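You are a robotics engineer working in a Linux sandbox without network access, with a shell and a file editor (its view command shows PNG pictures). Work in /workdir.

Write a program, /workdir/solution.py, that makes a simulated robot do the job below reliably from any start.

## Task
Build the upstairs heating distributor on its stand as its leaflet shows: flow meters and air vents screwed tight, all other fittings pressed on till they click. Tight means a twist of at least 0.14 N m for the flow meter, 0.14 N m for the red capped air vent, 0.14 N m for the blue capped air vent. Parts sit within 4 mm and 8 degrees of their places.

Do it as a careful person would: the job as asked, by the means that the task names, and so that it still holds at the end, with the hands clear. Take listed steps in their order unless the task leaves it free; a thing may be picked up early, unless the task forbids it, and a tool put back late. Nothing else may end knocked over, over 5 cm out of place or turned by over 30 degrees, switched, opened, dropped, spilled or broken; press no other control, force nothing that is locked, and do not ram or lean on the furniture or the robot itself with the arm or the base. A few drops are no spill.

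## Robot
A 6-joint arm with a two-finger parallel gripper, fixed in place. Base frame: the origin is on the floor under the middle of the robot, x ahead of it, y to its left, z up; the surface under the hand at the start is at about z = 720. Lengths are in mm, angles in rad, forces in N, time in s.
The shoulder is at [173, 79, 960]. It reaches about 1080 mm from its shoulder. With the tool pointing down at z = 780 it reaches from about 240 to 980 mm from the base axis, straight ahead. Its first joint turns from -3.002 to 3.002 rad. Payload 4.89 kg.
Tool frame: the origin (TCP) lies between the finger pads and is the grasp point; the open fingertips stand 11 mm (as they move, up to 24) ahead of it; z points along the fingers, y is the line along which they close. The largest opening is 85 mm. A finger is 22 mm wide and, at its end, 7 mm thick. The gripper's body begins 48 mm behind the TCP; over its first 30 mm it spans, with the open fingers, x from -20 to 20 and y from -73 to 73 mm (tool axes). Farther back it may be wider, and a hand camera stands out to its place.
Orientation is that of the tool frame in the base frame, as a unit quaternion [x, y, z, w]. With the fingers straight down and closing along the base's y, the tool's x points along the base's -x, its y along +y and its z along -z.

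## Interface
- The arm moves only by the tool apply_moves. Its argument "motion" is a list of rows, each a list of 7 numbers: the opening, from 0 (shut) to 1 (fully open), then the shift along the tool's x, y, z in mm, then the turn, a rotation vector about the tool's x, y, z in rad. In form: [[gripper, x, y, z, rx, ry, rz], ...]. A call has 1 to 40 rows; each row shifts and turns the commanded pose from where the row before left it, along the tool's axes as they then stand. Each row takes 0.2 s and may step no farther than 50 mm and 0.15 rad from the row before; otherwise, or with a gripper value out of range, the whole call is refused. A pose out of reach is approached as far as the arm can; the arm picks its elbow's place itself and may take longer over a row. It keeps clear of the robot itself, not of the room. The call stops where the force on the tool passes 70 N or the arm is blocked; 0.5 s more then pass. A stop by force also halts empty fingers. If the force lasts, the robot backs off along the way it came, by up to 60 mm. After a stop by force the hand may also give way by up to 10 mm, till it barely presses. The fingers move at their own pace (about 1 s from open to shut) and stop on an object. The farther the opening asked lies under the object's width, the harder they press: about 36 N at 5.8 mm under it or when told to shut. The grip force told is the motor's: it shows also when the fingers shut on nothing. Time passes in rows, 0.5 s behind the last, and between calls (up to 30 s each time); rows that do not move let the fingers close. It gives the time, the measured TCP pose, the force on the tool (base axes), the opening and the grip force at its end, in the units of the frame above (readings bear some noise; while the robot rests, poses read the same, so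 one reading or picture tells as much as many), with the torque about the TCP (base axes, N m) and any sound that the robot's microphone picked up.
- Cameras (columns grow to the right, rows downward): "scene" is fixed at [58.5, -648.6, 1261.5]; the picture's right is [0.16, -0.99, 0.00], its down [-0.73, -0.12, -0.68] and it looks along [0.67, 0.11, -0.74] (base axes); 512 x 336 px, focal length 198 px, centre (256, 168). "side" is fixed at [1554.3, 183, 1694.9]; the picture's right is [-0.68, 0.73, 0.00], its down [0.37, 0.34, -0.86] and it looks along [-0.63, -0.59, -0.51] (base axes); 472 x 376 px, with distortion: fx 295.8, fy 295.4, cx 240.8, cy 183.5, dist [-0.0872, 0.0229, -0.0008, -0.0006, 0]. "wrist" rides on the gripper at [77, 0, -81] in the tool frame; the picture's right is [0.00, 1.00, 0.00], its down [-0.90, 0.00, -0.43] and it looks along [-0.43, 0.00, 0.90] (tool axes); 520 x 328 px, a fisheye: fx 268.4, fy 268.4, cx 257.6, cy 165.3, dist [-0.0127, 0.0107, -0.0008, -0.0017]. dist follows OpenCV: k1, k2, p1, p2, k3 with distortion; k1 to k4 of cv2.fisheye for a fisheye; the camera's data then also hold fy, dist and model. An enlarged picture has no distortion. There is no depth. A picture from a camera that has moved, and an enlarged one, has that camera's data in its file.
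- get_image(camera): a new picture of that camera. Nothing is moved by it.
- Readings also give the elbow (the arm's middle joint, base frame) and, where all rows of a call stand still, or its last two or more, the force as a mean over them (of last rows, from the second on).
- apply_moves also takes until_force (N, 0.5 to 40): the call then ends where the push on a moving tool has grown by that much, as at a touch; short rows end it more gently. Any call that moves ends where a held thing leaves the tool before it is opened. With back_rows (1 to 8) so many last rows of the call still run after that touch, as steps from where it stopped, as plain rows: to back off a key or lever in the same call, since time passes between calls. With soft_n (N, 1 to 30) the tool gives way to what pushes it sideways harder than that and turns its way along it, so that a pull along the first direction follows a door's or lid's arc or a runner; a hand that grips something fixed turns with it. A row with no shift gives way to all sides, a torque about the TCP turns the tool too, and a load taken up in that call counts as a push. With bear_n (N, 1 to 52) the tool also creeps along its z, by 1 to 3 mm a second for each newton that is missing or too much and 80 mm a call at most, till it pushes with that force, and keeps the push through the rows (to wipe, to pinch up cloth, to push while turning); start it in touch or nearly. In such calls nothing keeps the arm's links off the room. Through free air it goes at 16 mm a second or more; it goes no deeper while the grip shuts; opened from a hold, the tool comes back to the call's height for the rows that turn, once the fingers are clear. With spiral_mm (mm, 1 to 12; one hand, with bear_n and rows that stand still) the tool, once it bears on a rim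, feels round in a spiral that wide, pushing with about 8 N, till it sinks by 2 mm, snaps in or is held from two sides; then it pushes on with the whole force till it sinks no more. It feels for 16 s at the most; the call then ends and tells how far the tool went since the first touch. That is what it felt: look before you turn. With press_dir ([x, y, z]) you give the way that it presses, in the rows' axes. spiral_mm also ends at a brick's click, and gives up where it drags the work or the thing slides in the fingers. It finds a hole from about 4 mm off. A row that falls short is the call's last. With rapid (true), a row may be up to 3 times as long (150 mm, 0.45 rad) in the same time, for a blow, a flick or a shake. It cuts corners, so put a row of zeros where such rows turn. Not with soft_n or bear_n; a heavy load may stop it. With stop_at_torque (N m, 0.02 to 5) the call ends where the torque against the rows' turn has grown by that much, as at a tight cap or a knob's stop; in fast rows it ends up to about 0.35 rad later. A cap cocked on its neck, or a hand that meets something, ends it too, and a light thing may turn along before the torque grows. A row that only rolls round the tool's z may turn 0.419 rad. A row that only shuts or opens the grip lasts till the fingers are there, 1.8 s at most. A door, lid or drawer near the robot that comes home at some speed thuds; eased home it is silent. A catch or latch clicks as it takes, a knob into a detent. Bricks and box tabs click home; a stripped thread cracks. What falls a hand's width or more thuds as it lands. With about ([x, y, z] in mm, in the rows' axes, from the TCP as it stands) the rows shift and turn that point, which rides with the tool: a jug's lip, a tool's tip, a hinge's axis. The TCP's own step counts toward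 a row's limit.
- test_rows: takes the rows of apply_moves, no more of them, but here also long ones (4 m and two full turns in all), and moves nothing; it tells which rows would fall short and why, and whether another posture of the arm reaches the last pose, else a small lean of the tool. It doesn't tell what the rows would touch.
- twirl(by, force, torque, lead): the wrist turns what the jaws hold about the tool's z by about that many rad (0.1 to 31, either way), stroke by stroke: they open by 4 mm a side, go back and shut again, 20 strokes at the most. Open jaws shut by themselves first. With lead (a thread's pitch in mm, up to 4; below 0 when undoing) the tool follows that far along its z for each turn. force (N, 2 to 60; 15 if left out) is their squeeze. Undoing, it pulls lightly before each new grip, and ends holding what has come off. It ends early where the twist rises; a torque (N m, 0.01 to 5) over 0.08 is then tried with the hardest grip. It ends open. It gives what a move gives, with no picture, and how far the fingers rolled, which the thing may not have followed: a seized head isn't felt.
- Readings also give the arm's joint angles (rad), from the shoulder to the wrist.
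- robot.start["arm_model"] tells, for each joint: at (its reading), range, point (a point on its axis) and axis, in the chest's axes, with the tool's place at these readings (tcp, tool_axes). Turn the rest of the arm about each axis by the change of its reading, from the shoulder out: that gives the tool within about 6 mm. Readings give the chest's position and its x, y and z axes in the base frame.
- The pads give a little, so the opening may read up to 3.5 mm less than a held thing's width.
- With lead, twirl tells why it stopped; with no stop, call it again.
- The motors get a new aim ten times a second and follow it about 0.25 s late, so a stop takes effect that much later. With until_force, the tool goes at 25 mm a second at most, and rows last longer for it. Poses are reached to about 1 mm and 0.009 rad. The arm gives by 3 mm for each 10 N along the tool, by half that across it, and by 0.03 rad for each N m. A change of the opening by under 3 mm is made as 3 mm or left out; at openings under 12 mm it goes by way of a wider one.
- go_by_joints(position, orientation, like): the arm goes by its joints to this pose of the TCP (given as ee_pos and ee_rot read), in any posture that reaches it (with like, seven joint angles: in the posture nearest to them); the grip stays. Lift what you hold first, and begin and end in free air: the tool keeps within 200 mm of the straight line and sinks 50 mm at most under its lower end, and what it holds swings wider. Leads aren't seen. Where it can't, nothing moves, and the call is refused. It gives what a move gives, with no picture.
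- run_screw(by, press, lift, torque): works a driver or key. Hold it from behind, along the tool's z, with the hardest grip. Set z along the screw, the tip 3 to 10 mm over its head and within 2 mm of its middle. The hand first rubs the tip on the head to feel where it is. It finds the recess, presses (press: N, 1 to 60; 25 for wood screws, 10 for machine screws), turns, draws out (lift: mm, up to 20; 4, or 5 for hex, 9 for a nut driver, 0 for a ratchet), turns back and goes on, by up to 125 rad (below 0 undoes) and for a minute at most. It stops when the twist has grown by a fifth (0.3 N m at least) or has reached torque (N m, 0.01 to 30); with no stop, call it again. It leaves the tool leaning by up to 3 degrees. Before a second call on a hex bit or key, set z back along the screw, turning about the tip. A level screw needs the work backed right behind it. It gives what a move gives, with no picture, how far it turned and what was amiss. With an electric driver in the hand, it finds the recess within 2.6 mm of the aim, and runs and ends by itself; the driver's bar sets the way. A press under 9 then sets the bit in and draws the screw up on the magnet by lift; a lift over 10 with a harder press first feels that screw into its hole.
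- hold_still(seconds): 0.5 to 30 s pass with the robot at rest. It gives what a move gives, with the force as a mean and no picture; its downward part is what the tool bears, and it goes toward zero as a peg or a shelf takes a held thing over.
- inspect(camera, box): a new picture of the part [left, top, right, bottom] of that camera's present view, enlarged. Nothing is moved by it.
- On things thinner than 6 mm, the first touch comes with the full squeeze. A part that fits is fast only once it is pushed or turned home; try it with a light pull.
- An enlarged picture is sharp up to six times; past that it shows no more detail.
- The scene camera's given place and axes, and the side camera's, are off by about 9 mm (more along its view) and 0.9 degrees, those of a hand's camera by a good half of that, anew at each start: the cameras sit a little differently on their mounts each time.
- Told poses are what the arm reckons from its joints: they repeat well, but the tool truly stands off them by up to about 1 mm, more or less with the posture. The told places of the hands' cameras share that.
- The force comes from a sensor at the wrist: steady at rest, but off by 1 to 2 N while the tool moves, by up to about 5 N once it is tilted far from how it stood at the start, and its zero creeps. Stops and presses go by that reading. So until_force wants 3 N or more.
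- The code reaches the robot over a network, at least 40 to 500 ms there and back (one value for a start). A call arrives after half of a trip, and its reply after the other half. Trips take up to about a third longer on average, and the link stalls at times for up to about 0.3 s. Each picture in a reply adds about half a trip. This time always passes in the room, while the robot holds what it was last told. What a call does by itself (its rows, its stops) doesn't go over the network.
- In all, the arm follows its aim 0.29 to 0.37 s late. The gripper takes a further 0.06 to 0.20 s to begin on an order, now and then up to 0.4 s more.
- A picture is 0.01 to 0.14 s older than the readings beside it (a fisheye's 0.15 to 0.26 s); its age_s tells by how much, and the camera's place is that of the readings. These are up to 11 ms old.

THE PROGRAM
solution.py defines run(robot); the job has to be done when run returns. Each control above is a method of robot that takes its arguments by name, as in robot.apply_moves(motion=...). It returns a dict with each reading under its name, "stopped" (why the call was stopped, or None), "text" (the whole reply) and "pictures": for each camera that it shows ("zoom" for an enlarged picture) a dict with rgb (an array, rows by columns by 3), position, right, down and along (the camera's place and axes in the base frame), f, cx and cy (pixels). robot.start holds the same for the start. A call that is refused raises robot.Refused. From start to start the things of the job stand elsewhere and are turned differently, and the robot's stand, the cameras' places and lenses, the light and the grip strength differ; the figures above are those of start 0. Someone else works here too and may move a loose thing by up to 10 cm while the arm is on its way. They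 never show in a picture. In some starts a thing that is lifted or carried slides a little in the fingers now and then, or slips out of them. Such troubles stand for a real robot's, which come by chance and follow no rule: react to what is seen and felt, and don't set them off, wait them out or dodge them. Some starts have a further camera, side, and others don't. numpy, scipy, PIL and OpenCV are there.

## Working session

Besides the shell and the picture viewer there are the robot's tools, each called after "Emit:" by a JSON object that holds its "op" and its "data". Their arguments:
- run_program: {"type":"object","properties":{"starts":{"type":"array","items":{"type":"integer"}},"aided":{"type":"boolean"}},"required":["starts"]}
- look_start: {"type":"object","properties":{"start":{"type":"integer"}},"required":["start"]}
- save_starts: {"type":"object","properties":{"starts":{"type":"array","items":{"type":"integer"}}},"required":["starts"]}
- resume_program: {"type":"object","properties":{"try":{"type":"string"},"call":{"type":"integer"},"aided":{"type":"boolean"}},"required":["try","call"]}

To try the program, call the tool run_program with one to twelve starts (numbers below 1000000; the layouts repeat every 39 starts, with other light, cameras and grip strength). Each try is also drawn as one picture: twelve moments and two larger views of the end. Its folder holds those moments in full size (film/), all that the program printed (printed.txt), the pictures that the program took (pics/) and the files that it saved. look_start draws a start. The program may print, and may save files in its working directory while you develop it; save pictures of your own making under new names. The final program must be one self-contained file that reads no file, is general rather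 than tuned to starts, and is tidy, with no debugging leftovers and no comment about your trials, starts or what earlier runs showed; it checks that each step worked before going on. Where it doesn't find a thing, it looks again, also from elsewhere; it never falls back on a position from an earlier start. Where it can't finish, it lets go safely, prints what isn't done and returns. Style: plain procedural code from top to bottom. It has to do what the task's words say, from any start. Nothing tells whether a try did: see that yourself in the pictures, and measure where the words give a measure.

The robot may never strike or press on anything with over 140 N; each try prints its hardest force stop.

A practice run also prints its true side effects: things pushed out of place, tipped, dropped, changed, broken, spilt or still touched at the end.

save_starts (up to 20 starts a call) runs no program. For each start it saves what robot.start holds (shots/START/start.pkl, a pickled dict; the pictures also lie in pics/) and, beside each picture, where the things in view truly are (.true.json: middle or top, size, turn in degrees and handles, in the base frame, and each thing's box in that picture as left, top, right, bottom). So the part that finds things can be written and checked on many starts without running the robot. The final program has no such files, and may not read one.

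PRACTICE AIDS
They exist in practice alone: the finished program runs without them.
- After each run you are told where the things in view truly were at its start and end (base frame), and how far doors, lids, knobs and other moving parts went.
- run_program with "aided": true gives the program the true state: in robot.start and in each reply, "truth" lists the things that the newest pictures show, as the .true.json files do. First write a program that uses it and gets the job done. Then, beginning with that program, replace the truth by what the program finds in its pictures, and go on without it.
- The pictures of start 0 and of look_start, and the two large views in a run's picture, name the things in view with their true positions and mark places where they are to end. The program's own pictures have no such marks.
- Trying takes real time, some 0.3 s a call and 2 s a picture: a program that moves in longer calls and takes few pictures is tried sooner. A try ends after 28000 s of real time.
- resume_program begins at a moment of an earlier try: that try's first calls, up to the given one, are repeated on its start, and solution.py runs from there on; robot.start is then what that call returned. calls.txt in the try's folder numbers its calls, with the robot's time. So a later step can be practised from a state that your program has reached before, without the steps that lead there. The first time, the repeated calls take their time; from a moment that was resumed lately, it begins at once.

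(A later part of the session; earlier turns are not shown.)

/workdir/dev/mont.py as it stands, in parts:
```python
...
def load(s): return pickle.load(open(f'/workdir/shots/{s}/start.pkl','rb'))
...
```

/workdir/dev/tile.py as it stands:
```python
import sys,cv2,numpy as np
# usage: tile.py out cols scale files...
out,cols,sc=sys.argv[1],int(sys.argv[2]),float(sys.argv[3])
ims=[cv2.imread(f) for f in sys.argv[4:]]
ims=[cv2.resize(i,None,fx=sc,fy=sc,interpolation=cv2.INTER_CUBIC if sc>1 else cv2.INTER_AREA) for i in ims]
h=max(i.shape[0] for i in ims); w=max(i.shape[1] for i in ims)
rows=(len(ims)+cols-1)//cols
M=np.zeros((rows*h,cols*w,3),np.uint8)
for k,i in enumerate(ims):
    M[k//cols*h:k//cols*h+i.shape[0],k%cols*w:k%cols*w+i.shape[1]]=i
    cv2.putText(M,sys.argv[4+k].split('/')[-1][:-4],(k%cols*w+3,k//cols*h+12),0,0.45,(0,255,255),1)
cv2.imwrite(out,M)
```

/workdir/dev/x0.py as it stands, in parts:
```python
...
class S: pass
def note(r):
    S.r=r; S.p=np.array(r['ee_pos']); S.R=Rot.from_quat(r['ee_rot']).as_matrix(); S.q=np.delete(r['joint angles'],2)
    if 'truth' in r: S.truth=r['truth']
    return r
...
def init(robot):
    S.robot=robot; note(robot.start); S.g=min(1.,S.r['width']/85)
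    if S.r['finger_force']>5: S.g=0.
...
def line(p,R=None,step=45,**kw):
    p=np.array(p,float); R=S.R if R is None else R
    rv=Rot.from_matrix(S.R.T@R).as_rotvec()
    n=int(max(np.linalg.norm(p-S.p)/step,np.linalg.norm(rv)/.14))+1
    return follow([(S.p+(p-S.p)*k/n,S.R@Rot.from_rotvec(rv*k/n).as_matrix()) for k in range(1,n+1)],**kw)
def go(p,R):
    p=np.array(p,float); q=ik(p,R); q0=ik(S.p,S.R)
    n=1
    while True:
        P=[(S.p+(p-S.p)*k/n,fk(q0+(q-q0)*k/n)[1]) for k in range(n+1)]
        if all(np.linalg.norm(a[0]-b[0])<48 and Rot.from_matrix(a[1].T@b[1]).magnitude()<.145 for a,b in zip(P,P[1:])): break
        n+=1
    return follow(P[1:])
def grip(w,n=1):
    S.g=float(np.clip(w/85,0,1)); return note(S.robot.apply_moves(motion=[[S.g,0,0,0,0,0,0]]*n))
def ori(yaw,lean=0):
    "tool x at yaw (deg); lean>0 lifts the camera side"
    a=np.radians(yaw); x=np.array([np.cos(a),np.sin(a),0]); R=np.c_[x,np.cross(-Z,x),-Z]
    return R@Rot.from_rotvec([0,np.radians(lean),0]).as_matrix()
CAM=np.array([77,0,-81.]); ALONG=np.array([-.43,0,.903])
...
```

View /workdir/view/a.png

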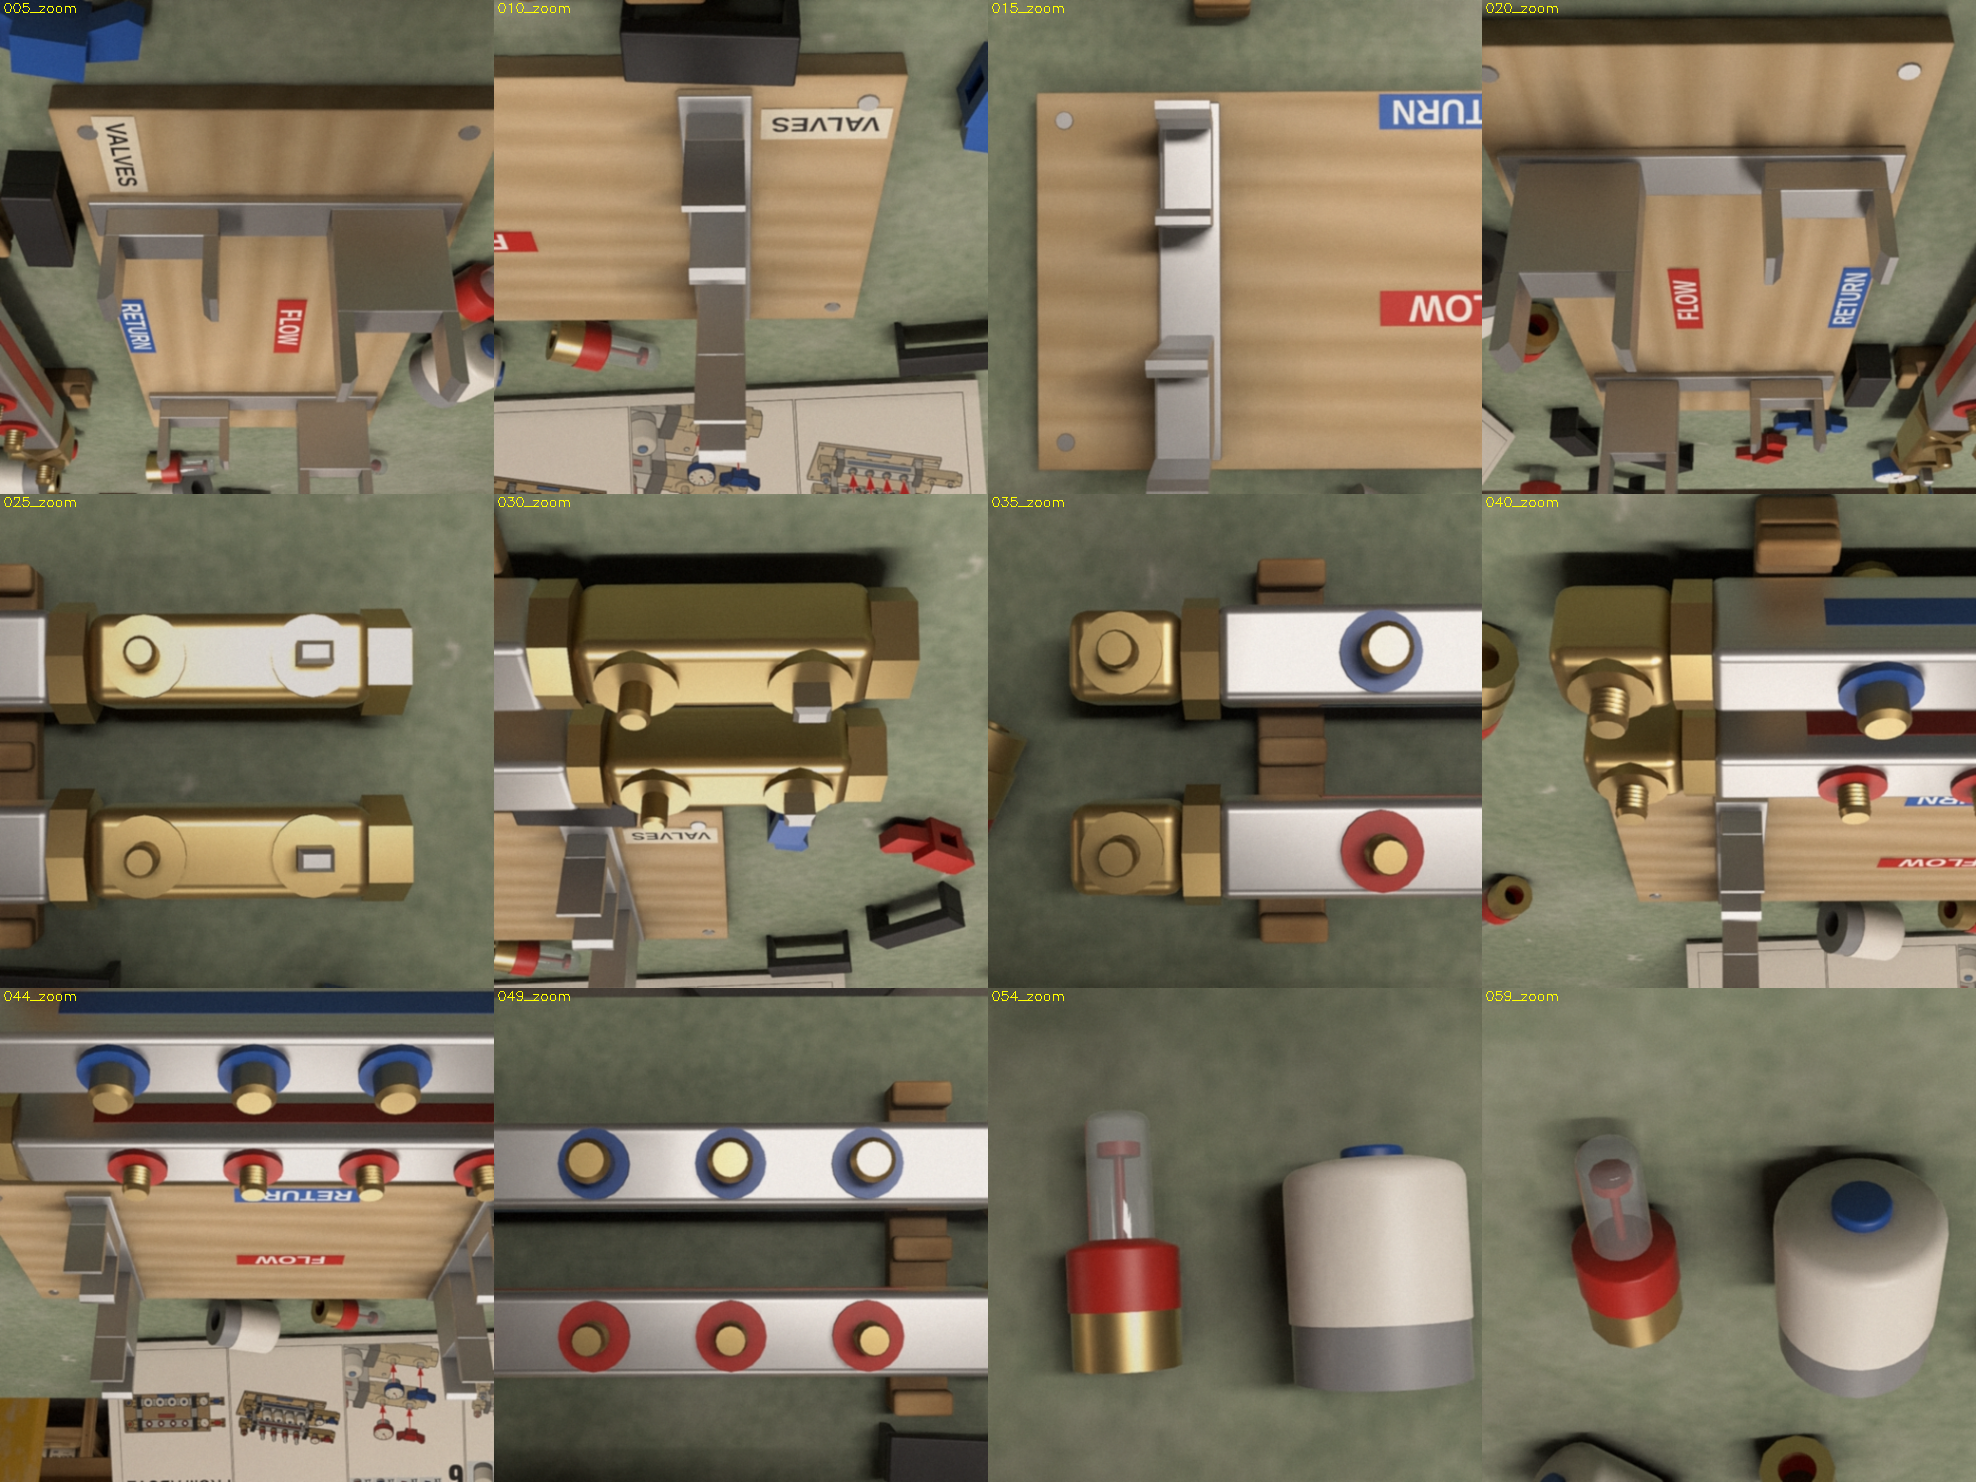

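View /workdir/view/b.png

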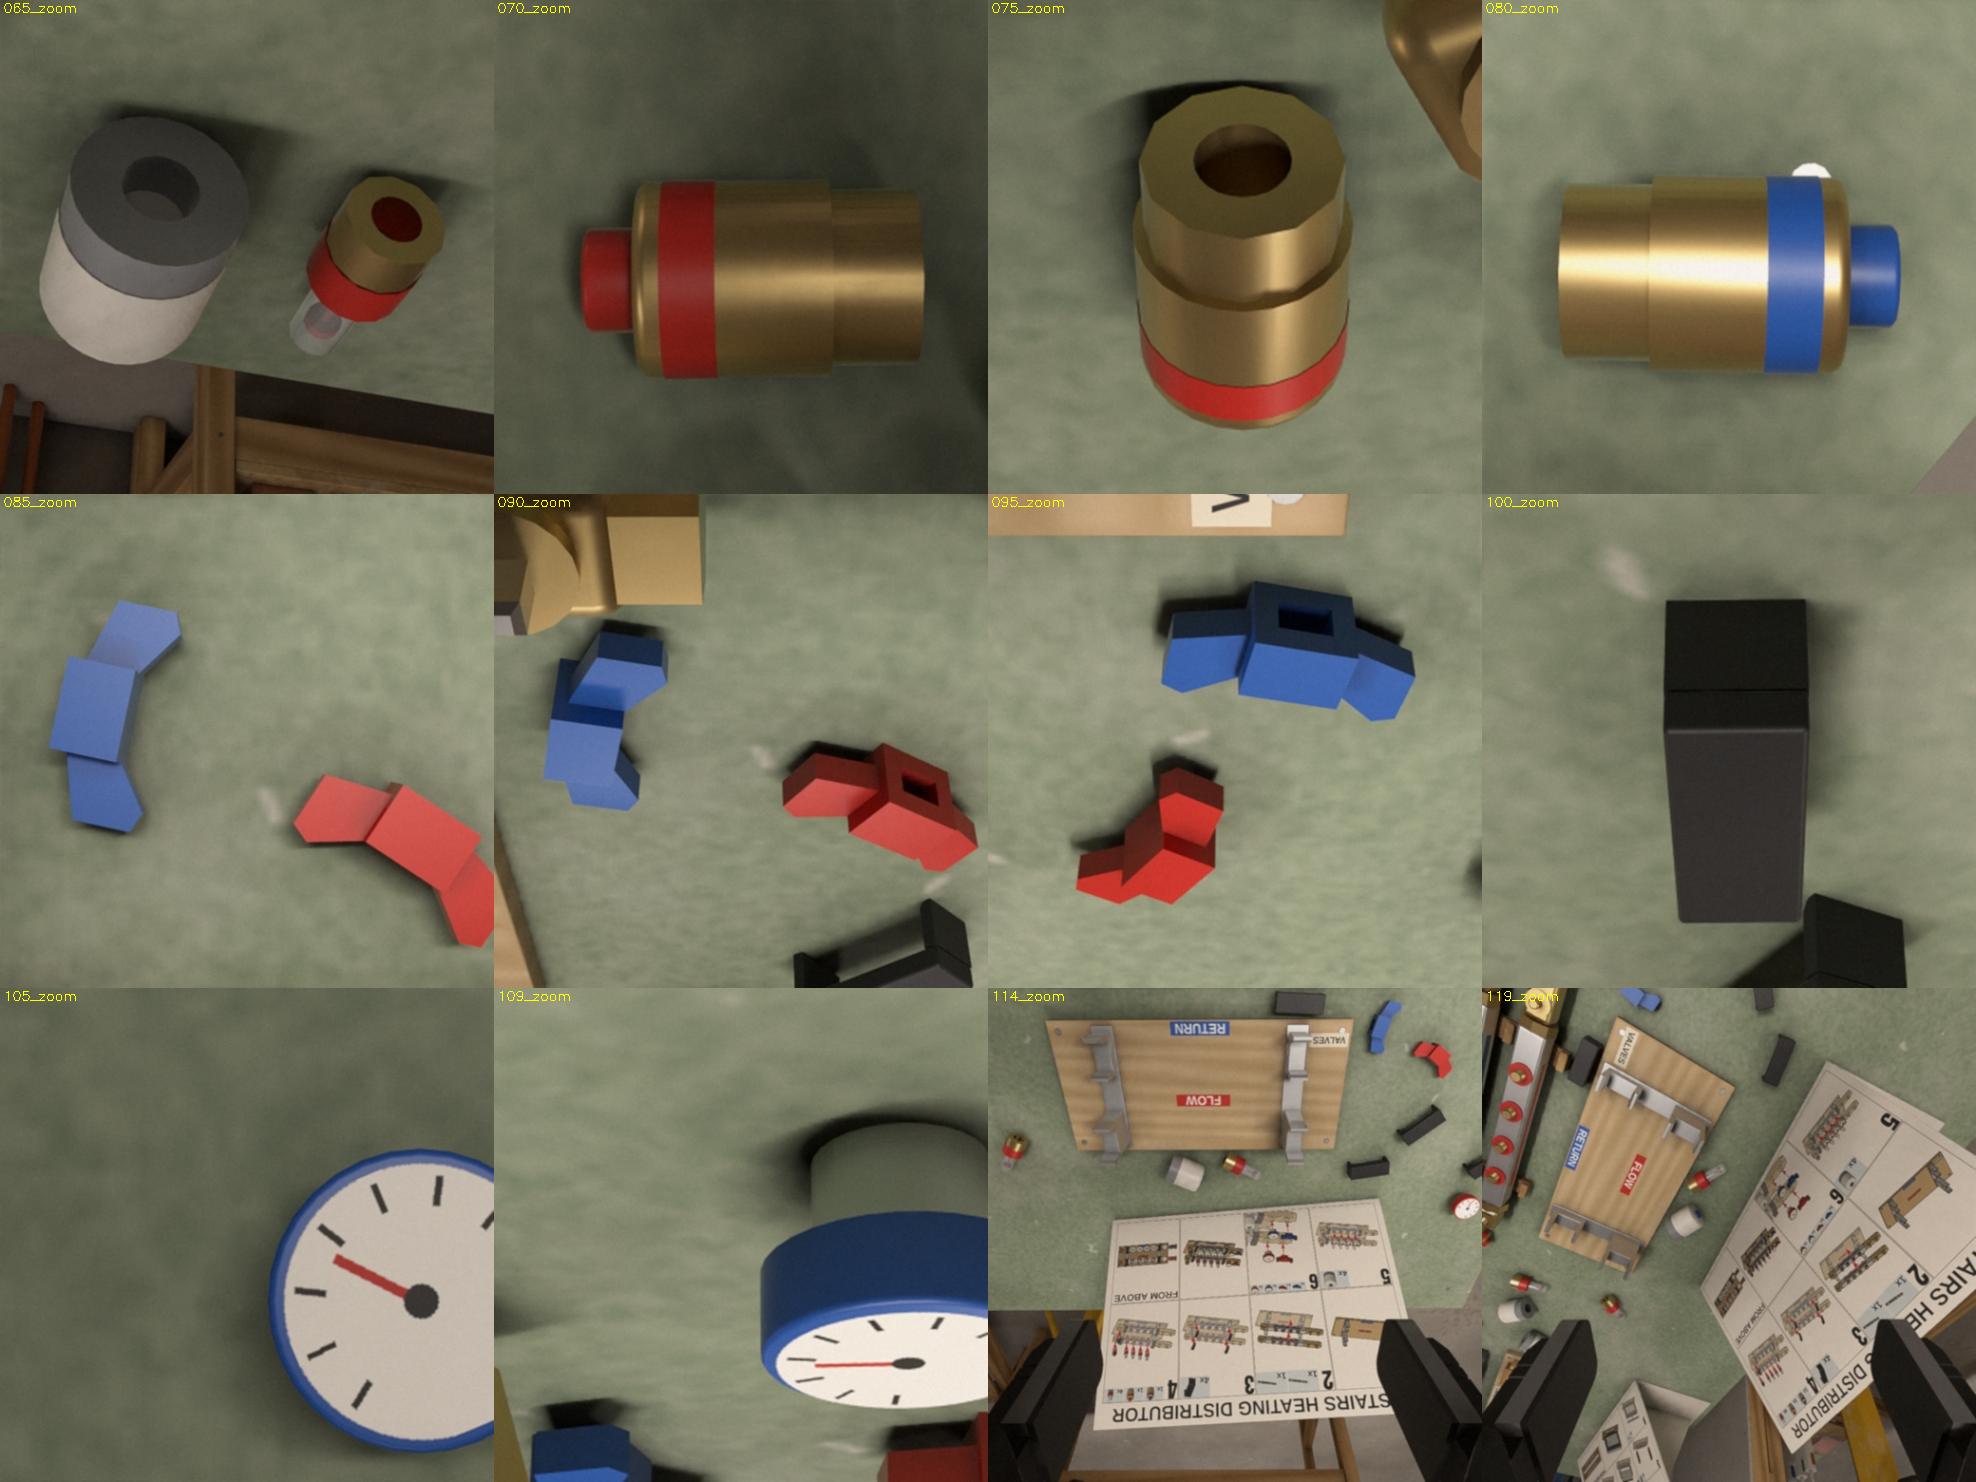

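```bash
cd /workdir; cat > dev/ba.py <<'E'
import numpy as np, cv2, json, glob, sys, time
from scipy.spatial.transform import Rotation as Rot
from scipy.optimize import least_squares
def loadpic(f):
    c=json.load(open(f[:-4]+'.json')); c['rgb']=cv2.imread(f)[...,::-1].copy()
    for k in ('position','right','down','along'): c[k]=np.array(c[k])
    return c
def pose(c,d):
    R=Rot.from_matrix(np.c_[c['right'],c['down'],c['along']]).as_matrix()
    return c['position']+R@d[:3], R@Rot.from_rotvec(d[3:6]).as_matrix()
def rays(c,uv,d):
    p,R=pose(c,d); s=1+(d[6] if len(d)>6 else 0)
    r=np.c_[(uv[:,0]-c['cx'])/c['f']/s,(uv[:,1]-c['cy'])/c['f']/s,np.ones(len(uv))]@R.T
    return p,r/np.linalg.norm(r,axis=1)[:,None]
def proj(c,P,d):
    p,R=pose(c,d); X=(np.atleast_2d(P)-p)@R
    return np.c_[c['cx']+c['f']*X[:,0]/X[:,2],c['cy']+c['f']*X[:,1]/X[:,2]]
def tri(p1,r1,p2,r2):
    n=np.cross(r1,r2); nn=(n*n).sum(1); b=p2-p1
    t1=(np.cross(b,r2)*n).sum(1)/nn; t2=(np.cross(b,r1)*n).sum(1)/nn
    return (p1+r1*t1[:,None]+p2+r2*t2[:,None])/2,(n@b)/np.sqrt(nn)
def calib(C,nf=6,off=0.0):
    sift=cv2.SIFT_create(contrastThreshold=0.015,enable_precise_upscale=True); F=[sift.detectAndCompute(cv2.cvtColor(c['rgb'],cv2.COLOR_RGB2GRAY),None) for c in C]
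    M=[]; d=np.zeros(nf)
    for i in range(len(C)):
        for j in range(i):
            m=[a for a,b in cv2.BFMatcher().knnMatch(F[i][1],F[j][1],k=2) if a.distance<.7*b.distance]
            if len(m)<8: continue
            a=np.array([F[i][0][k.queryIdx].pt for k in m])+off; b=np.array([F[j][0][k.trainIdx].pt for k in m])+off
            X,e=tri(*rays(C[i],a,d),*rays(C[j],b,d))
            ok=(abs(e)<20)&(X[:,2]>650)&(X[:,2]<850)
            M.append((i,j,a[ok],b[ok]))
    def res(d): return np.concatenate([tri(*rays(C[i],a,d),*rays(C[j],b,d))[1] for i,j,a,b in M])
    for sc in (3,1,.4):
        s=least_squares(res,d,loss='cauchy',f_scale=sc,x_scale=[1,1,1,.003,.003,.003,.003][:nf]); d=s.x
    e=res(d); print(len(e),'med',np.median(abs(e)),d.round(4))
    X=np.concatenate([tri(*rays(C[i],a,d),*rays(C[j],b,d))[0] for i,j,a,b in M])[abs(e)<.5]
    h,b=np.histogram(X[:,2],np.arange(710,745,1)); print(list(zip(b.tolist(),h.tolist())))
    return d,M
if __name__=='__main__':
    C=[loadpic(f) for f in sorted(glob.glob('/workdir/runs/005_start18/pics/*zoom.png'))[:8]]
    t=time.time()
    for nf,off in ((6,0),(7,0),(6,.5)):
        d,M=calib(C,nf,off)
    print([(i,j,len(a)) for i,j,a,b in M],time.time()-t)
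    calib(C[:3],6,.5); calib(C[3:],6,.5)
E
python3 dev/ba.py
```

```text
2514 med 0.2985973366839476 [-0.1371 -1.6364  0.4818  0.0102 -0.0055 -0.0152]
[(710, 0), (711, 0), (712, 0), (713, 0), (714, 0), (715, 0), (716, 0), (717, 0), (718, 6), (719, 12), (720, 12), (721, 6), (722, 14), (723, 11), (724, 6), (725, 5), (726, 3), (727, 5), (728, 5), (729, 9), (730, 31), (731, 144), (732, 525), (733, 681), (734, 100), (735, 23), (736, 15), (737, 9), (738, 2), (739, 9), (740, 5), (741, 5), (742, 5), (743, 3)]
2514 med 0.2978375334306184 [ 0.0241 -1.8296 -3.5104  0.0096 -0.0058 -0.0177  0.0134]
[(710, 0), (711, 0), (712, 0), (713, 0), (714, 0), (715, 0), (716, 0), (717, 5), (718, 9), (719, 12), (720, 8), (721, 9), (722, 15), (723, 6), (724, 7), (725, 4), (726, 4), (727, 5), (728, 9), (729, 12), (730, 37), (731, 170), (732, 586), (733, 619), (734, 76), (735, 25), (736, 11), (737, 8), (738, 1), (739, 9), (740, 5), (741, 7), (742, 3), (743, 2)]
2508 med 0.30209263742574916 [-0.341  -2.0629 -0.5888  0.0103 -0.0061 -0.0149]
[(710, 0), (711, 0), (712, 0), (713, 0), (714, 0), (715, 0), (716, 0), (717, 0), (718, 7), (719, 11), (720, 14), (721, 7), (722, 12), (723, 11), (724, 8), (725, 3), (726, 5), (727, 4), (728, 6), (729, 13), (730, 25), (731, 137), (732, 538), (733, 669), (734, 101), (735, 25), (736, 13), (737, 9), (738, 3), (739, 10), (740, 4), (741, 5), (742, 4), (743, 4)]
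[(1, 0, 0), (2, 0, 0), (2, 1, 0), (3, 0, 76), (3, 1, 87), (3, 2, 63), (4, 0, 137), (4, 1, 130), (4, 2, 105), (4, 3, 68), (5, 0, 109), (5, 1, 98), (5, 2, 80), (5, 3, 47), (5, 4, 106), (6, 0, 161), (6, 1, 156), (6, 2, 136), (6, 3, 79), (6, 4, 109), (6, 5, 6), (7, 0, 156), (7, 1, 167), (7, 2, 136), (7, 3, 66), (7, 4, 6), (7, 5, 89), (7, 6, 135)] 6.362398624420166
0 med nan [0. 0. 0. 0. 0. 0.]
[(710, 0), (711, 0), (712, 0), (713, 0), (714, 0), (715, 0), (716, 0), (717, 0), (718, 0), (719, 0), (720, 0), (721, 0), (722, 0), (723, 0), (724, 0), (725, 0), (726, 0), (727, 0), (728, 0), (729, 0), (730, 0), (731, 0), (732, 0), (733, 0), (734, 0), (735, 0), (736, 0), (737, 0), (738, 0), (739, 0), (740, 0), (741, 0), (742, 0), (743, 0)]
711 med 0.3363499409637827 [-1.0715e+00 -4.6601e+00 -4.1685e+01  4.5000e-03 -4.4000e-03 -8.0000e-03]
[(710, 0), (711, 0), (712, 0), (713, 0), (714, 0), (715, 1), (716, 0), (717, 2), (718, 5), (719, 4), (720, 2), (721, 2), (722, 2), (723, 0), (724, 1), (725, 0), (726, 0), (727, 2), (728, 1), (729, 0), (730, 3), (731, 20), (732, 99), (733, 179), (734, 104), (735, 3), (736, 7), (737, 1), (738, 0), (739, 2), (740, 1), (741, 2), (742, 0), (743, 1)]
numpy/_core/fromnumeric.py:3860: RuntimeWarning: Mean of empty slice.
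  return _methods._mean(a, axis=axis, dtype=dtype,
numpy/_core/_methods.py:144: RuntimeWarning: invalid value encountered in scalar divide
  ret = ret.dtype.type(ret / rcount)
```

```bash
cd /workdir; cat > dev/rect.py <<'E'
import sys; sys.path.insert(0,'/workdir/dev')
from ba import *
D18=np.array([-0.3,-1.9,0.6,0.0103,-0.0058,-0.015])
def P(n,run=6): return loadpic(glob.glob(f'/workdir/runs/{run:03d}*/pics/{n:03d}_*.png')[0])
def rect(c,o,ex,ey,xr,yr,s,d=D18,grid=10):
    xs=np.arange(xr[0],xr[1],1/s); ys=np.arange(yr[1],yr[0],-1/s)
    X,Y=np.meshgrid(xs,ys); W=np.array(o)+X[...,None]*np.array(ex)+Y[...,None]*np.array(ey)
    uv=(proj(c,W.reshape(-1,3),d)-.5).reshape(*X.shape,2).astype(np.float32)
    im=cv2.remap(c['rgb'][...,::-1],uv[...,0],uv[...,1],cv2.INTER_CUBIC); g=im.copy()
    for x in range(-(-xr[0]//grid)*grid,xr[1],grid):
        cv2.line(g,(round((x-xr[0])*s),0),(round((x-xr[0])*s),im.shape[0]),(255,255,0),1)
    for y in range(-(-yr[0]//grid)*grid,yr[1],grid):
        cv2.line(g,(0,round((yr[1]-y)*s)),(im.shape[1],round((yr[1]-y)*s)),(255,255,0),1)
    im=cv2.addWeighted(im,.75,g,.25,0)
    for x in range(-(-xr[0]//grid)*grid,xr[1],grid): cv2.putText(im,str(x),(round((x-xr[0])*s)-8,10),0,.35,(0,255,255),1)
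    for y in range(-(-yr[0]//grid)*grid,yr[1],grid): cv2.putText(im,str(y),(0,round((yr[1]-y)*s)+4),0,.35,(0,255,255),1)
    return im
def T(*obs,d=D18):
    A=np.zeros((3,3)); b=np.zeros(3); L=[]
    for c,u,v in obs:
        p,r=rays(c,np.array([[u,v]],float),d); M=np.eye(3)-np.outer(r[0],r[0]); A+=M; b+=M@p; L.append((M,p))
    X=np.linalg.solve(A,b); return X.round(1),round(max(np.linalg.norm(M@(X-p)) for M,p in L),1)
def onz(c,u,v,z,d=D18,ax=2):
    p,r=rays(c,np.array([[u,v]],float),d); return (p+r[0]*(z-p[ax])/r[0,ax]).round(1)
def stack(ims,f,h=False):
    if h: ims=[i.transpose(1,0,2) for i in ims]
    w=max(i.shape[1] for i in ims); M=np.vstack([np.pad(i,((0,4),(0,w-i.shape[1]),(0,0))) for i in ims])
    cv2.imwrite(f,M.transpose(1,0,2) if h else M)
E
python3 - <<'E'
import sys; sys.path.insert(0,'/workdir/dev')
from rect import *
def c(n,k,x,y): return (P(n),(x-494*(k%4))/.95,(y-494*(k//4))/.95)
# board corners / screws
print('screw valves',T(c(5,0,87,132),c(10,1,868,103),(P(41,5),468/1.15,(686-598)/1.15)))
print('corner valves',T(c(5,0,49,109),c(10,1,907,74),(P(41,5),513/1.15,(641-598)/1.15)))
print('screw v back',T(c(5,0,469,132),c(10,1,832,307)))
print('screw far front',T(c(15,2,1064,121),c(20,3,1909,71)))
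print('corner far front',T(c(15,2,1037,93),c(20,3,1953,43)))
print('screw far back',T(c(15,2,1065,442),c(20,3,1489,74)))
print('corner far back',onz(*c(15,2,1038,469),732))
print('ret post outer top',T(c(15,2,1155,101),c(20,3,1898,258)),T(c(15,2,1208,101),c(20,3,1887,283)))
print('ret post inner top',T(c(15,2,1156,225),c(20,3,1764,258)),T(c(15,2,1210,225),c(20,3,1764,283)))
print('spindle top',T(c(25,4,317,651),c(30,5,812,714)),T(c(25,4,317,861),c(30,5,799,820)))
print('pin top',T(c(25,4,139,651),c(30,5,633,719)),T(c(25,4,138,862),c(30,5,654,823)))
print('vent stud',T(c(35,6,1114,648),c(40,7,1608,730)),T(c(35,6,1115,858),c(40,7,1630,814)))
print('stud4',T(c(35,6,1389,646),c(40,7,1883,726)),T(c(35,6,1389,857),c(40,7,1855,817)))
print('studs',[T(c(49,9,*a),c(44,8,*b)) for a,b in [((586,1160),(112,1100)),((730,1160),(254,1102)),((874,1160),(398,1103)),((586,1341),(135,1193)),((730,1341),(253,1194)),((874,1341),(371,1195))]])
ims=[rect(P(2,5),[700,-80,732],[0,-1,0],[1,0,0],(-190,190),(-100,100),4,grid=20)]
ims+=[rect(P(2,5),[528,-66,765],[0,-1,0],[1,0,0],(-220,220),(-60,60),4,grid=20)]
stack(ims,'/workdir/view/a.png')
E
```

```text
screw valves (array([641.4,  67. , 732.8]), np.float64(0.3))
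corner valves (array([629.7,  78.4, 731.7]), np.float64(0.7))
screw v back (array([777.8,  68.6, 731.4]), np.float64(0.3))
screw far front (array([ 643.5, -268.9,  732.2]), np.float64(0.2))
corner far front (array([ 632. , -280.7,  731.5]), np.float64(0.1))
screw far back (array([ 778.7, -266.4,  732.9]), np.float64(0.4))
corner far back [ 791.  -277.9  732. ]
ret post outer top (array([ 643. , -225.6,  776.5]), np.float64(0.2)) (array([ 643. , -206.2,  776.2]), np.float64(0.1))
ret post inner top (array([ 688.4, -224.6,  776.5]), np.float64(0.1)) (array([ 687.8, -204.9,  776. ]), np.float64(0.4))
spindle top (array([496. , 110.2, 776.3]), np.float64(0.2)) (array([559.3, 110.9, 776.2]), np.float64(0.1))
pin top (array([497. ,  57.1, 778.1]), np.float64(0.5)) (array([560.2,  57.7, 777.6]), np.float64(0.6))
vent stud (array([ 497.4, -256.9,  778.8]), np.float64(0.5)) (array([ 560.4, -256.7,  776.7]), np.float64(0.0))
stud4 (array([ 495.6, -175.1,  777.2]), np.float64(0.0)) (array([ 558.9, -174.3,  777.4]), np.float64(0.1))
studs [(array([ 495.1, -150.6,  776. ]), np.float64(24.1)), (array([ 497. , -100.5,  777.6]), np.float64(25.1)), (array([499. , -50.3, 778.8]), np.float64(24.7)), (array([ 560.1, -150.7,  774.7]), np.float64(25.0)), (array([560.2, -99.8, 777.5]), np.float64(25.4)), (array([560.2, -50.1, 780.3]), np.float64(25.1))]
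```

View /workdir/view/a.png

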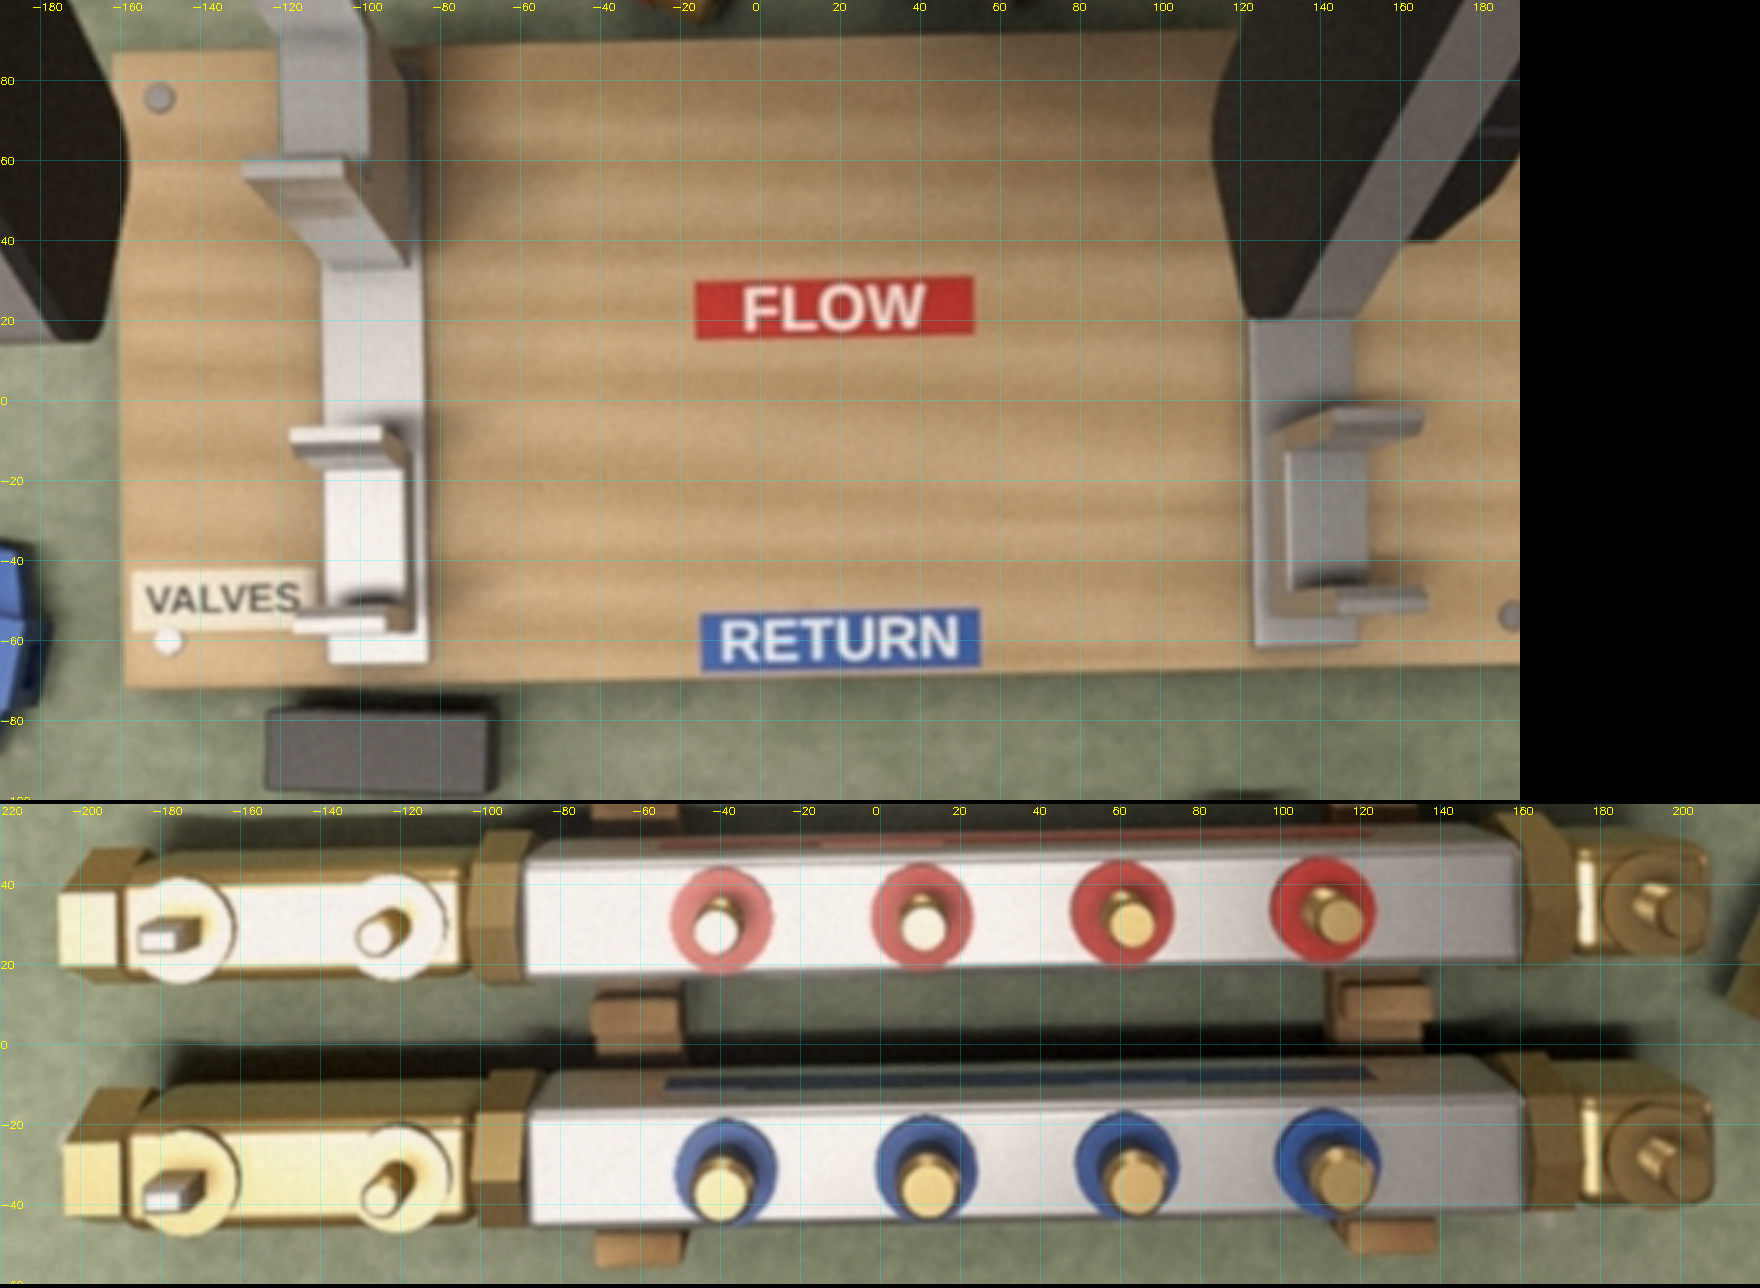

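```bash
cd /workdir; cat dev/x0.py > solution.py; cat >> solution.py <<'E'
def run(robot):
    init(robot); t0=time.time()
    def err(p,R): return (S.p-p).round(1), Rot.from_matrix(R.T@S.R).as_rotvec().round(4)
    for t,d,yaw,lean in [([700,-100,730],300,180,25),([700,-100,730],300,180,-10),([700,-100,730],300,90,0),([700,-100,730],300,-90,0),([700,-100,730],300,20,0),([700,-30,730],300,180,0),([700,-170,730],300,180,0),([650,-100,730],220,180,0),([620,-100,730],300,-90,-25),([620,-100,730],300,90,-25)]:
        R=ori(yaw,lean); p=np.array(t)-R@(CAM+d*ALONG)
        go(p,R); print('a',S.r['t'],*err(p,R))
        note(robot.hold_still(seconds=.5)); print(' b',S.r['t'],*err(p,R))
        note(robot.hold_still(seconds=1)); print(' c',S.r['t'],*err(p,R))
        line(p,R); print(' d',S.r['t'],*err(p,R))
        time.sleep(.6)
        robot.inspect(camera='wrist',box=[258-140,165-140,258+140,165+140])
    go([600,-100,1000],ori(180,0))
    for w in (85,60,40,25,10,0):
        grip(w); time.sleep(.6); print(S.r['width'])
        robot.inspect(camera='wrist',box=[130,130,390,328])
E
```

```text
(no output)
```

Emit:
{"op": "run_program", "data": {"starts": [18], "aided": true}}

```text
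start 18: the program ran to its end; ended at 109 s after 63 calls; force stops 0; side effects: none; picture: runs/007_start18/film.png
truly, at the start (base frame, mm): flow bar middle [559.0, -66.0, 750.0], turned -90.0 degrees; return bar middle [496.0, -66.0, 750.0], turned -90.0 degrees; saddle clip middle [809.0, 303.0, 731.0], turned -139.0 degrees; saddle clip middle [757.0, 193.0, 731.0], turned 41.0 degrees; saddle clip middle [614.0, 14.0, 731.0], turned -3.0 degrees; saddle clip middle [819.0, 134.0, 731.0], turned -170.0 degrees; flow meter middle [795.0, -374.0, 733.0], turned -37.0 degrees; flow meter middle [818.0, -48.0, 733.0], turned 61.0 degrees; flow meter middle [497.0, -442.0, 733.0], turned -177.0 degrees; flow meter middle [643.0, -391.0, 733.0], turned 6.0 degrees; red capped air vent middle [541.0, -319.0, 735.0], turned -27.0 degrees; blue capped air vent middle [519.0, 334.0, 735.0], turned 129.0 degrees; valve actuator middle [823.0, -129.0, 740.0], turned 64.0 degrees; valve actuator middle [637.0, -459.0, 740.0], turned -137.0 degrees; valve actuator middle [502.0, -385.0, 740.0], turned -177.0 degrees; valve actuator middle [694.0, -538.0, 740.0], turned -18.0 degrees
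truly, at the end (base frame, mm): flow bar middle [559.0, -66.0, 750.0], turned -90.0 degrees; return bar middle [496.0, -66.0, 750.0], turned -90.0 degrees; saddle clip middle [809.0, 303.0, 731.0], turned -139.0 degrees; saddle clip middle [757.0, 193.0, 731.0], turned 41.0 degrees; saddle clip middle [614.0, 14.0, 731.0], turned -3.0 degrees; saddle clip middle [819.0, 134.0, 731.0], turned -170.0 degrees; flow meter middle [795.0, -374.0, 733.0], turned -37.0 degrees; flow meter middle [818.0, -48.0, 733.0], turned 61.0 degrees; flow meter middle [497.0, -442.0, 733.0], turned -177.0 degrees; flow meter middle [643.0, -391.0, 733.0], turned 6.0 degrees; red capped air vent middle [541.0, -319.0, 735.0], turned -27.0 degrees; blue capped air vent middle [519.0, 334.0, 735.0], turned 129.0 degrees; valve actuator middle [823.0, -129.0, 740.0], turned 64.0 degrees; valve actuator middle [637.0, -459.0, 740.0], turned -137.0 degrees; valve actuator middle [502.0, -385.0, 740.0], turned -177.0 degrees; valve actuator middle [694.0, -538.0, 740.0], turned -18.0 degrees
a 3.2 [-0.4 -0.4  0.2] [-0.002  -0.0031 -0.0004]
 b 4.5 [-0.4 -0.5  0.1] [-0.002  -0.0007 -0.0004]
 c 6.3 [-0.4 -0.4  0.1] [-0.002  -0.0007 -0.0004]
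 d 8.2 [0.8 0.4 0.2] [-0.002  -0.0007 -0.0004]
a 11.2 [-0.3 -0.4 -0.2] [ 0.0081 -0.0037  0.0013]
 b 12.5 [-0.4  0.1  0.3] [0.0062 0.0003 0.0015]
 c 14.3 [-0.4 -0.   0.3] [0.0062 0.0003 0.0015]
 d 15.4 [-0.6 -0.2 -0.6] [-0.0027 -0.0017 -0.0078]
a 19.7 [ 1.1 -0.2 -0.1] [0.     0.     0.0057]
 b 21.0 [ 0.8 -0.6 -0.1] [0.0014 0.0014 0.0057]
 c 22.8 [ 0.8 -0.6 -0.2] [0.0014 0.0014 0.0057]
 d 23.9 [0.  1.  0.6] [ 0.0014  0.0014 -0.0057]
a 30.3 [-0.8 -0.8  0.3] [-0.0014  0.0042  0.0014]
 b 31.6 [-0.7 -0.7  0.4] [-0.0028  0.0057  0.0028]
 c 33.4 [-0.7 -0.7  0.4] [-0.0028  0.0057  0.0028]
 d 34.5 [0.4 0.1 0.1] [-0.0014 -0.0042  0.0028]
a 42.7 [-0.5  0.5  0.9] [-0.0007  0.0039  0.0013]
 b 44.0 [-0.1  0.   0.7] [-0.0007  0.0039 -0.0026]
 c 45.8 [-0.1  0.   0.7] [-0.0007  0.0039 -0.0026]
 d 46.9 [ 0.  -0.1 -0.5] [-0.0007  0.0039 -0.0026]
a 52.8 [ 0.1  1.3 -0.3] [ 0.008 -0.     0.004]
 b 54.1 [ 0.1  1.2 -0.4] [ 0.008 -0.     0.006]
 c 55.9 [ 0.1  1.2 -0.4] [ 0.008 -0.     0.006]
 d 57.0 [-0.3  0.5 -0.4] [-0.002  0.    -0.004]
a 59.7 [-0.4 -0.5 -0. ] [-0.004  0.    -0.004]
 b 61.0 [-0.4 -0.8 -0. ] [-0.002  0.    -0.004]
 c 62.8 [-0.4 -0.8 -0. ] [-0.002  0.    -0.004]
 d 63.9 [-0.5  0.2 -0. ] [-0.002  0.     0.006]
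a 66.5 [0.5 0.  0. ] [ 0.     0.002 -0.004]
 b 67.8 [0.4 0.  0.1] [-0.002  0.002 -0.002]
 c 69.6 [0.4 0.  0. ] [-0.002  0.002 -0.002]
 d 70.7 [0.4 0.  0. ] [-0.002  0.002 -0.002]
a 75.0 [-0.5 -0.6  1. ] [0.002  0.0047 0.0025]
 b 76.3 [-0.5 -0.5  1. ] [-0.0002  0.0074  0.0058]
 c 78.1 [-0.6 -0.5  0.9] [-0.0002  0.0074  0.0058]
 d 79.2 [-0.4  0.3 -0.1] [ 0.0026 -0.0015  0.0052]
a 86.2 [-1.4  0.3 -0.1] [-0.0017 -0.0012 -0.0011]
 b 87.5 [-1.4  0.1 -0.1] [-0.0037  0.0002 -0.0035]
 c 89.3 [-1.4  0.1 -0.1] [-0.0037  0.0002 -0.0035]
 d 90.3 [-0.2  0.  -0.1] [-0.0037  0.0002 -0.0035]
85.2
60.5
40.3
25.1
10.5
0.0
```

```bash
cd /workdir; python3 - <<'E'
import sys; sys.path.insert(0,'/workdir/dev')
from ba import *
fs=sorted(glob.glob('/workdir/runs/007_start18/pics/*zoom.png')); print([f[-12:-9] for f in fs])
C=[loadpic(f) for f in fs[:10]]
for nf,off in ((6,0),(7,.5),(6,.5)):
    d,M=calib(C,nf,off)
for i,j,a,b in M:
    e=tri(*rays(C[i],a,d),*rays(C[j],b,d))[1]; print(i,j,len(a),np.median(e).round(2),np.median(abs(e-np.median(e))).round(2),end=' | ')
E
cd runs/007*/pics; python3 /workdir/dev/tile.py /workdir/view/a.png 3 1 $(ls *zoom.png | tail -6); head -40 ../printed.txt
```

```text
['006', '012', '018', '025', '032', '039', '046', '052', '058', '065', '069', '072', '074', '077', '079', '082']
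2799 med 0.14711481033324383 [-1.0193 -0.7541  0.3899  0.0127 -0.0033  0.0031]
[(710, 0), (711, 0), (712, 0), (713, 1), (714, 2), (715, 1), (716, 0), (717, 1), (718, 4), (719, 9), (720, 14), (721, 4), (722, 1), (723, 4), (724, 8), (725, 1), (726, 0), (727, 4), (728, 5), (729, 9), (730, 27), (731, 92), (732, 1257), (733, 747), (734, 34), (735, 13), (736, 3), (737, 5), (738, 12), (739, 15), (740, 12), (741, 6), (742, 3), (743, 3)]
2798 med 0.14716745348400248 [-1.1161 -0.7518  1.6355  0.014  -0.0042  0.0029 -0.0047]
[(710, 0), (711, 0), (712, 0), (713, 3), (714, 0), (715, 1), (716, 2), (717, 3), (718, 3), (719, 6), (720, 13), (721, 11), (722, 3), (723, 0), (724, 5), (725, 3), (726, 1), (727, 6), (728, 10), (729, 16), (730, 23), (731, 82), (732, 1098), (733, 912), (734, 29), (735, 5), (736, 7), (737, 5), (738, 9), (739, 13), (740, 13), (741, 5), (742, 4), (743, 1)]
2798 med 0.14903175250472983 [-1.1646 -0.8232  0.3871  0.0137 -0.004   0.003 ]
[(710, 0), (711, 0), (712, 0), (713, 1), (714, 2), (715, 1), (716, 0), (717, 2), (718, 5), (719, 8), (720, 15), (721, 4), (722, 5), (723, 4), (724, 4), (725, 2), (726, 1), (727, 4), (728, 6), (729, 12), (730, 24), (731, 88), (732, 1243), (733, 766), (734, 33), (735, 7), (736, 7), (737, 5), (738, 8), (739, 18), (740, 10), (741, 5), (742, 3), (743, 4)]
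1 0 85 0.07 0.08 | 2 0 120 0.1 0.16 | 2 1 82 0.02 0.16 | 3 0 120 0.09 0.09 | 3 1 67 0.12 0.21 | 3 2 93 0.15 0.15 | 4 0 108 -0.07 0.12 | 4 1 62 -0.05 0.1 | 4 2 79 -0.06 0.17 | 4 3 63 0.06 0.13 | 5 0 100 -0.04 0.11 | 5 1 160 -0.01 0.14 | 5 2 86 0.02 0.14 | 5 3 87 0.03 0.17 | 5 4 62 -0.14 0.13 | 6 0 89 0.04 0.09 | 6 1 124 0.1 0.13 | 6 2 71 0.09 0.13 | 6 3 70 0.1 0.16 | 6 4 61 0.0 0.09 | 6 5 105 -0.09 0.08 | 7 0 79 0.12 0.08 | 7 1 142 -0.03 0.12 | 7 2 61 0.07 0.18 | 7 3 65 0.13 0.19 | 7 4 52 -0.02 0.07 | 7 5 83 0.01 0.1 | 7 6 101 0.08 0.12 | 8 0 17 -0.18 0.24 | 8 1 3 -0.41 0.72 | 8 2 24 -0.08 0.11 | 8 3 33 -0.14 0.29 | 8 4 6 -0.29 0.49 | 8 5 5 -0.55 0.16 | 8 6 13 -0.35 0.21 | 8 7 10 -1.77 1.71 | 9 0 27 -0.2 0.15 | 9 1 4 -0.14 0.22 | 9 2 55 -0.16 0.13 | 9 3 28 -0.05 0.18 | 9 4 17 -0.2 0.23 | 9 5 26 -0.14 0.17 | 9 6 7 -0.88 0.3 | 9 7 5 -0.33 1.03 | 9 8 41 -0.42 0.08 | a 3.2 [-0.4 -0.4  0.2] [-0.002  -0.0031 -0.0004]
 b 4.5 [-0.4 -0.5  0.1] [-0.002  -0.0007 -0.0004]
 c 6.3 [-0.4 -0.4  0.1] [-0.002  -0.0007 -0.0004]
 d 8.2 [0.8 0.4 0.2] [-0.002  -0.0007 -0.0004]
a 11.2 [-0.3 -0.4 -0.2] [ 0.0081 -0.0037  0.0013]
 b 12.5 [-0.4  0.1  0.3] [0.0062 0.0003 0.0015]
 c 14.3 [-0.4 -0.   0.3] [0.0062 0.0003 0.0015]
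 d 15.4 [-0.6 -0.2 -0.6] [-0.0027 -0.0017 -0.0078]
a 19.7 [ 1.1 -0.2 -0.1] [0.     0.     0.0057]
 b 21.0 [ 0.8 -0.6 -0.1] [0.0014 0.0014 0.0057]
 c 22.8 [ 0.8 -0.6 -0.2] [0.0014 0.0014 0.0057]
 d 23.9 [0.  1.  0.6] [ 0.0014  0.0014 -0.0057]
a 30.3 [-0.8 -0.8  0.3] [-0.0014  0.0042  0.0014]
 b 31.6 [-0.7 -0.7  0.4] [-0.0028  0.0057  0.0028]
 c 33.4 [-0.7 -0.7  0.4] [-0.0028  0.0057  0.0028]
 d 34.5 [0.4 0.1 0.1] [-0.0014 -0.0042  0.0028]
a 42.7 [-0.5  0.5  0.9] [-0.0007  0.0039  0.0013]
 b 44.0 [-0.1  0.   0.7] [-0.0007  0.0039 -0.0026]
 c 45.8 [-0.1  0.   0.7] [-0.0007  0.0039 -0.0026]
 d 46.9 [ 0.  -0.1 -0.5] [-0.0007  0.0039 -0.0026]
a 52.8 [ 0.1  1.3 -0.3] [ 0.008 -0.     0.004]
 b 54.1 [ 0.1  1.2 -0.4] [ 0.008 -0.     0.006]
 c 55.9 [ 0.1  1.2 -0.4] [ 0.008 -0.     0.006]
 d 57.0 [-0.3  0.5 -0.4] [-0.002  0.    -0.004]
a 59.7 [-0.4 -0.5 -0. ] [-0.004  0.    -0.004]
 b 61.0 [-0.4 -0.8 -0. ] [-0.002  0.    -0.004]
 c 62.8 [-0.4 -0.8 -0. ] [-0.002  0.    -0.004]
 d 63.9 [-0.5  0.2 -0. ] [-0.002  0.     0.006]
a 66.5 [0.5 0.  0. ] [ 0.     0.002 -0.004]
 b 67.8 [0.4 0.  0.1] [-0.002  0.002 -0.002]
 c 69.6 [0.4 0.  0. ] [-0.002  0.002 -0.002]
 d 70.7 [0.4 0.  0. ] [-0.002  0.002 -0.002]
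a 75.0 [-0.5 -0.6  1. ] [0.002  0.0047 0.0025]
 b 76.3 [-0.5 -0.5  1. ] [-0.0002  0.0074  0.0058]
 c 78.1 [-0.6 -0.5  0.9] [-0.0002  0.0074  0.0058]
 d 79.2 [-0.4  0.3 -0.1] [ 0.0026 -0.0015  0.0052]
a 86.2 [-1.4  0.3 -0.1] [-0.0017 -0.0012 -0.0011]
 b 87.5 [-1.4  0.1 -0.1] [-0.0037  0.0002 -0.0035]
 c 89.3 [-1.4  0.1 -0.1] [-0.0037  0.0002 -0.0035]
 d 90.3 [-0.2  0.  -0.1] [-0.0037  0.0002 -0.0035]
```

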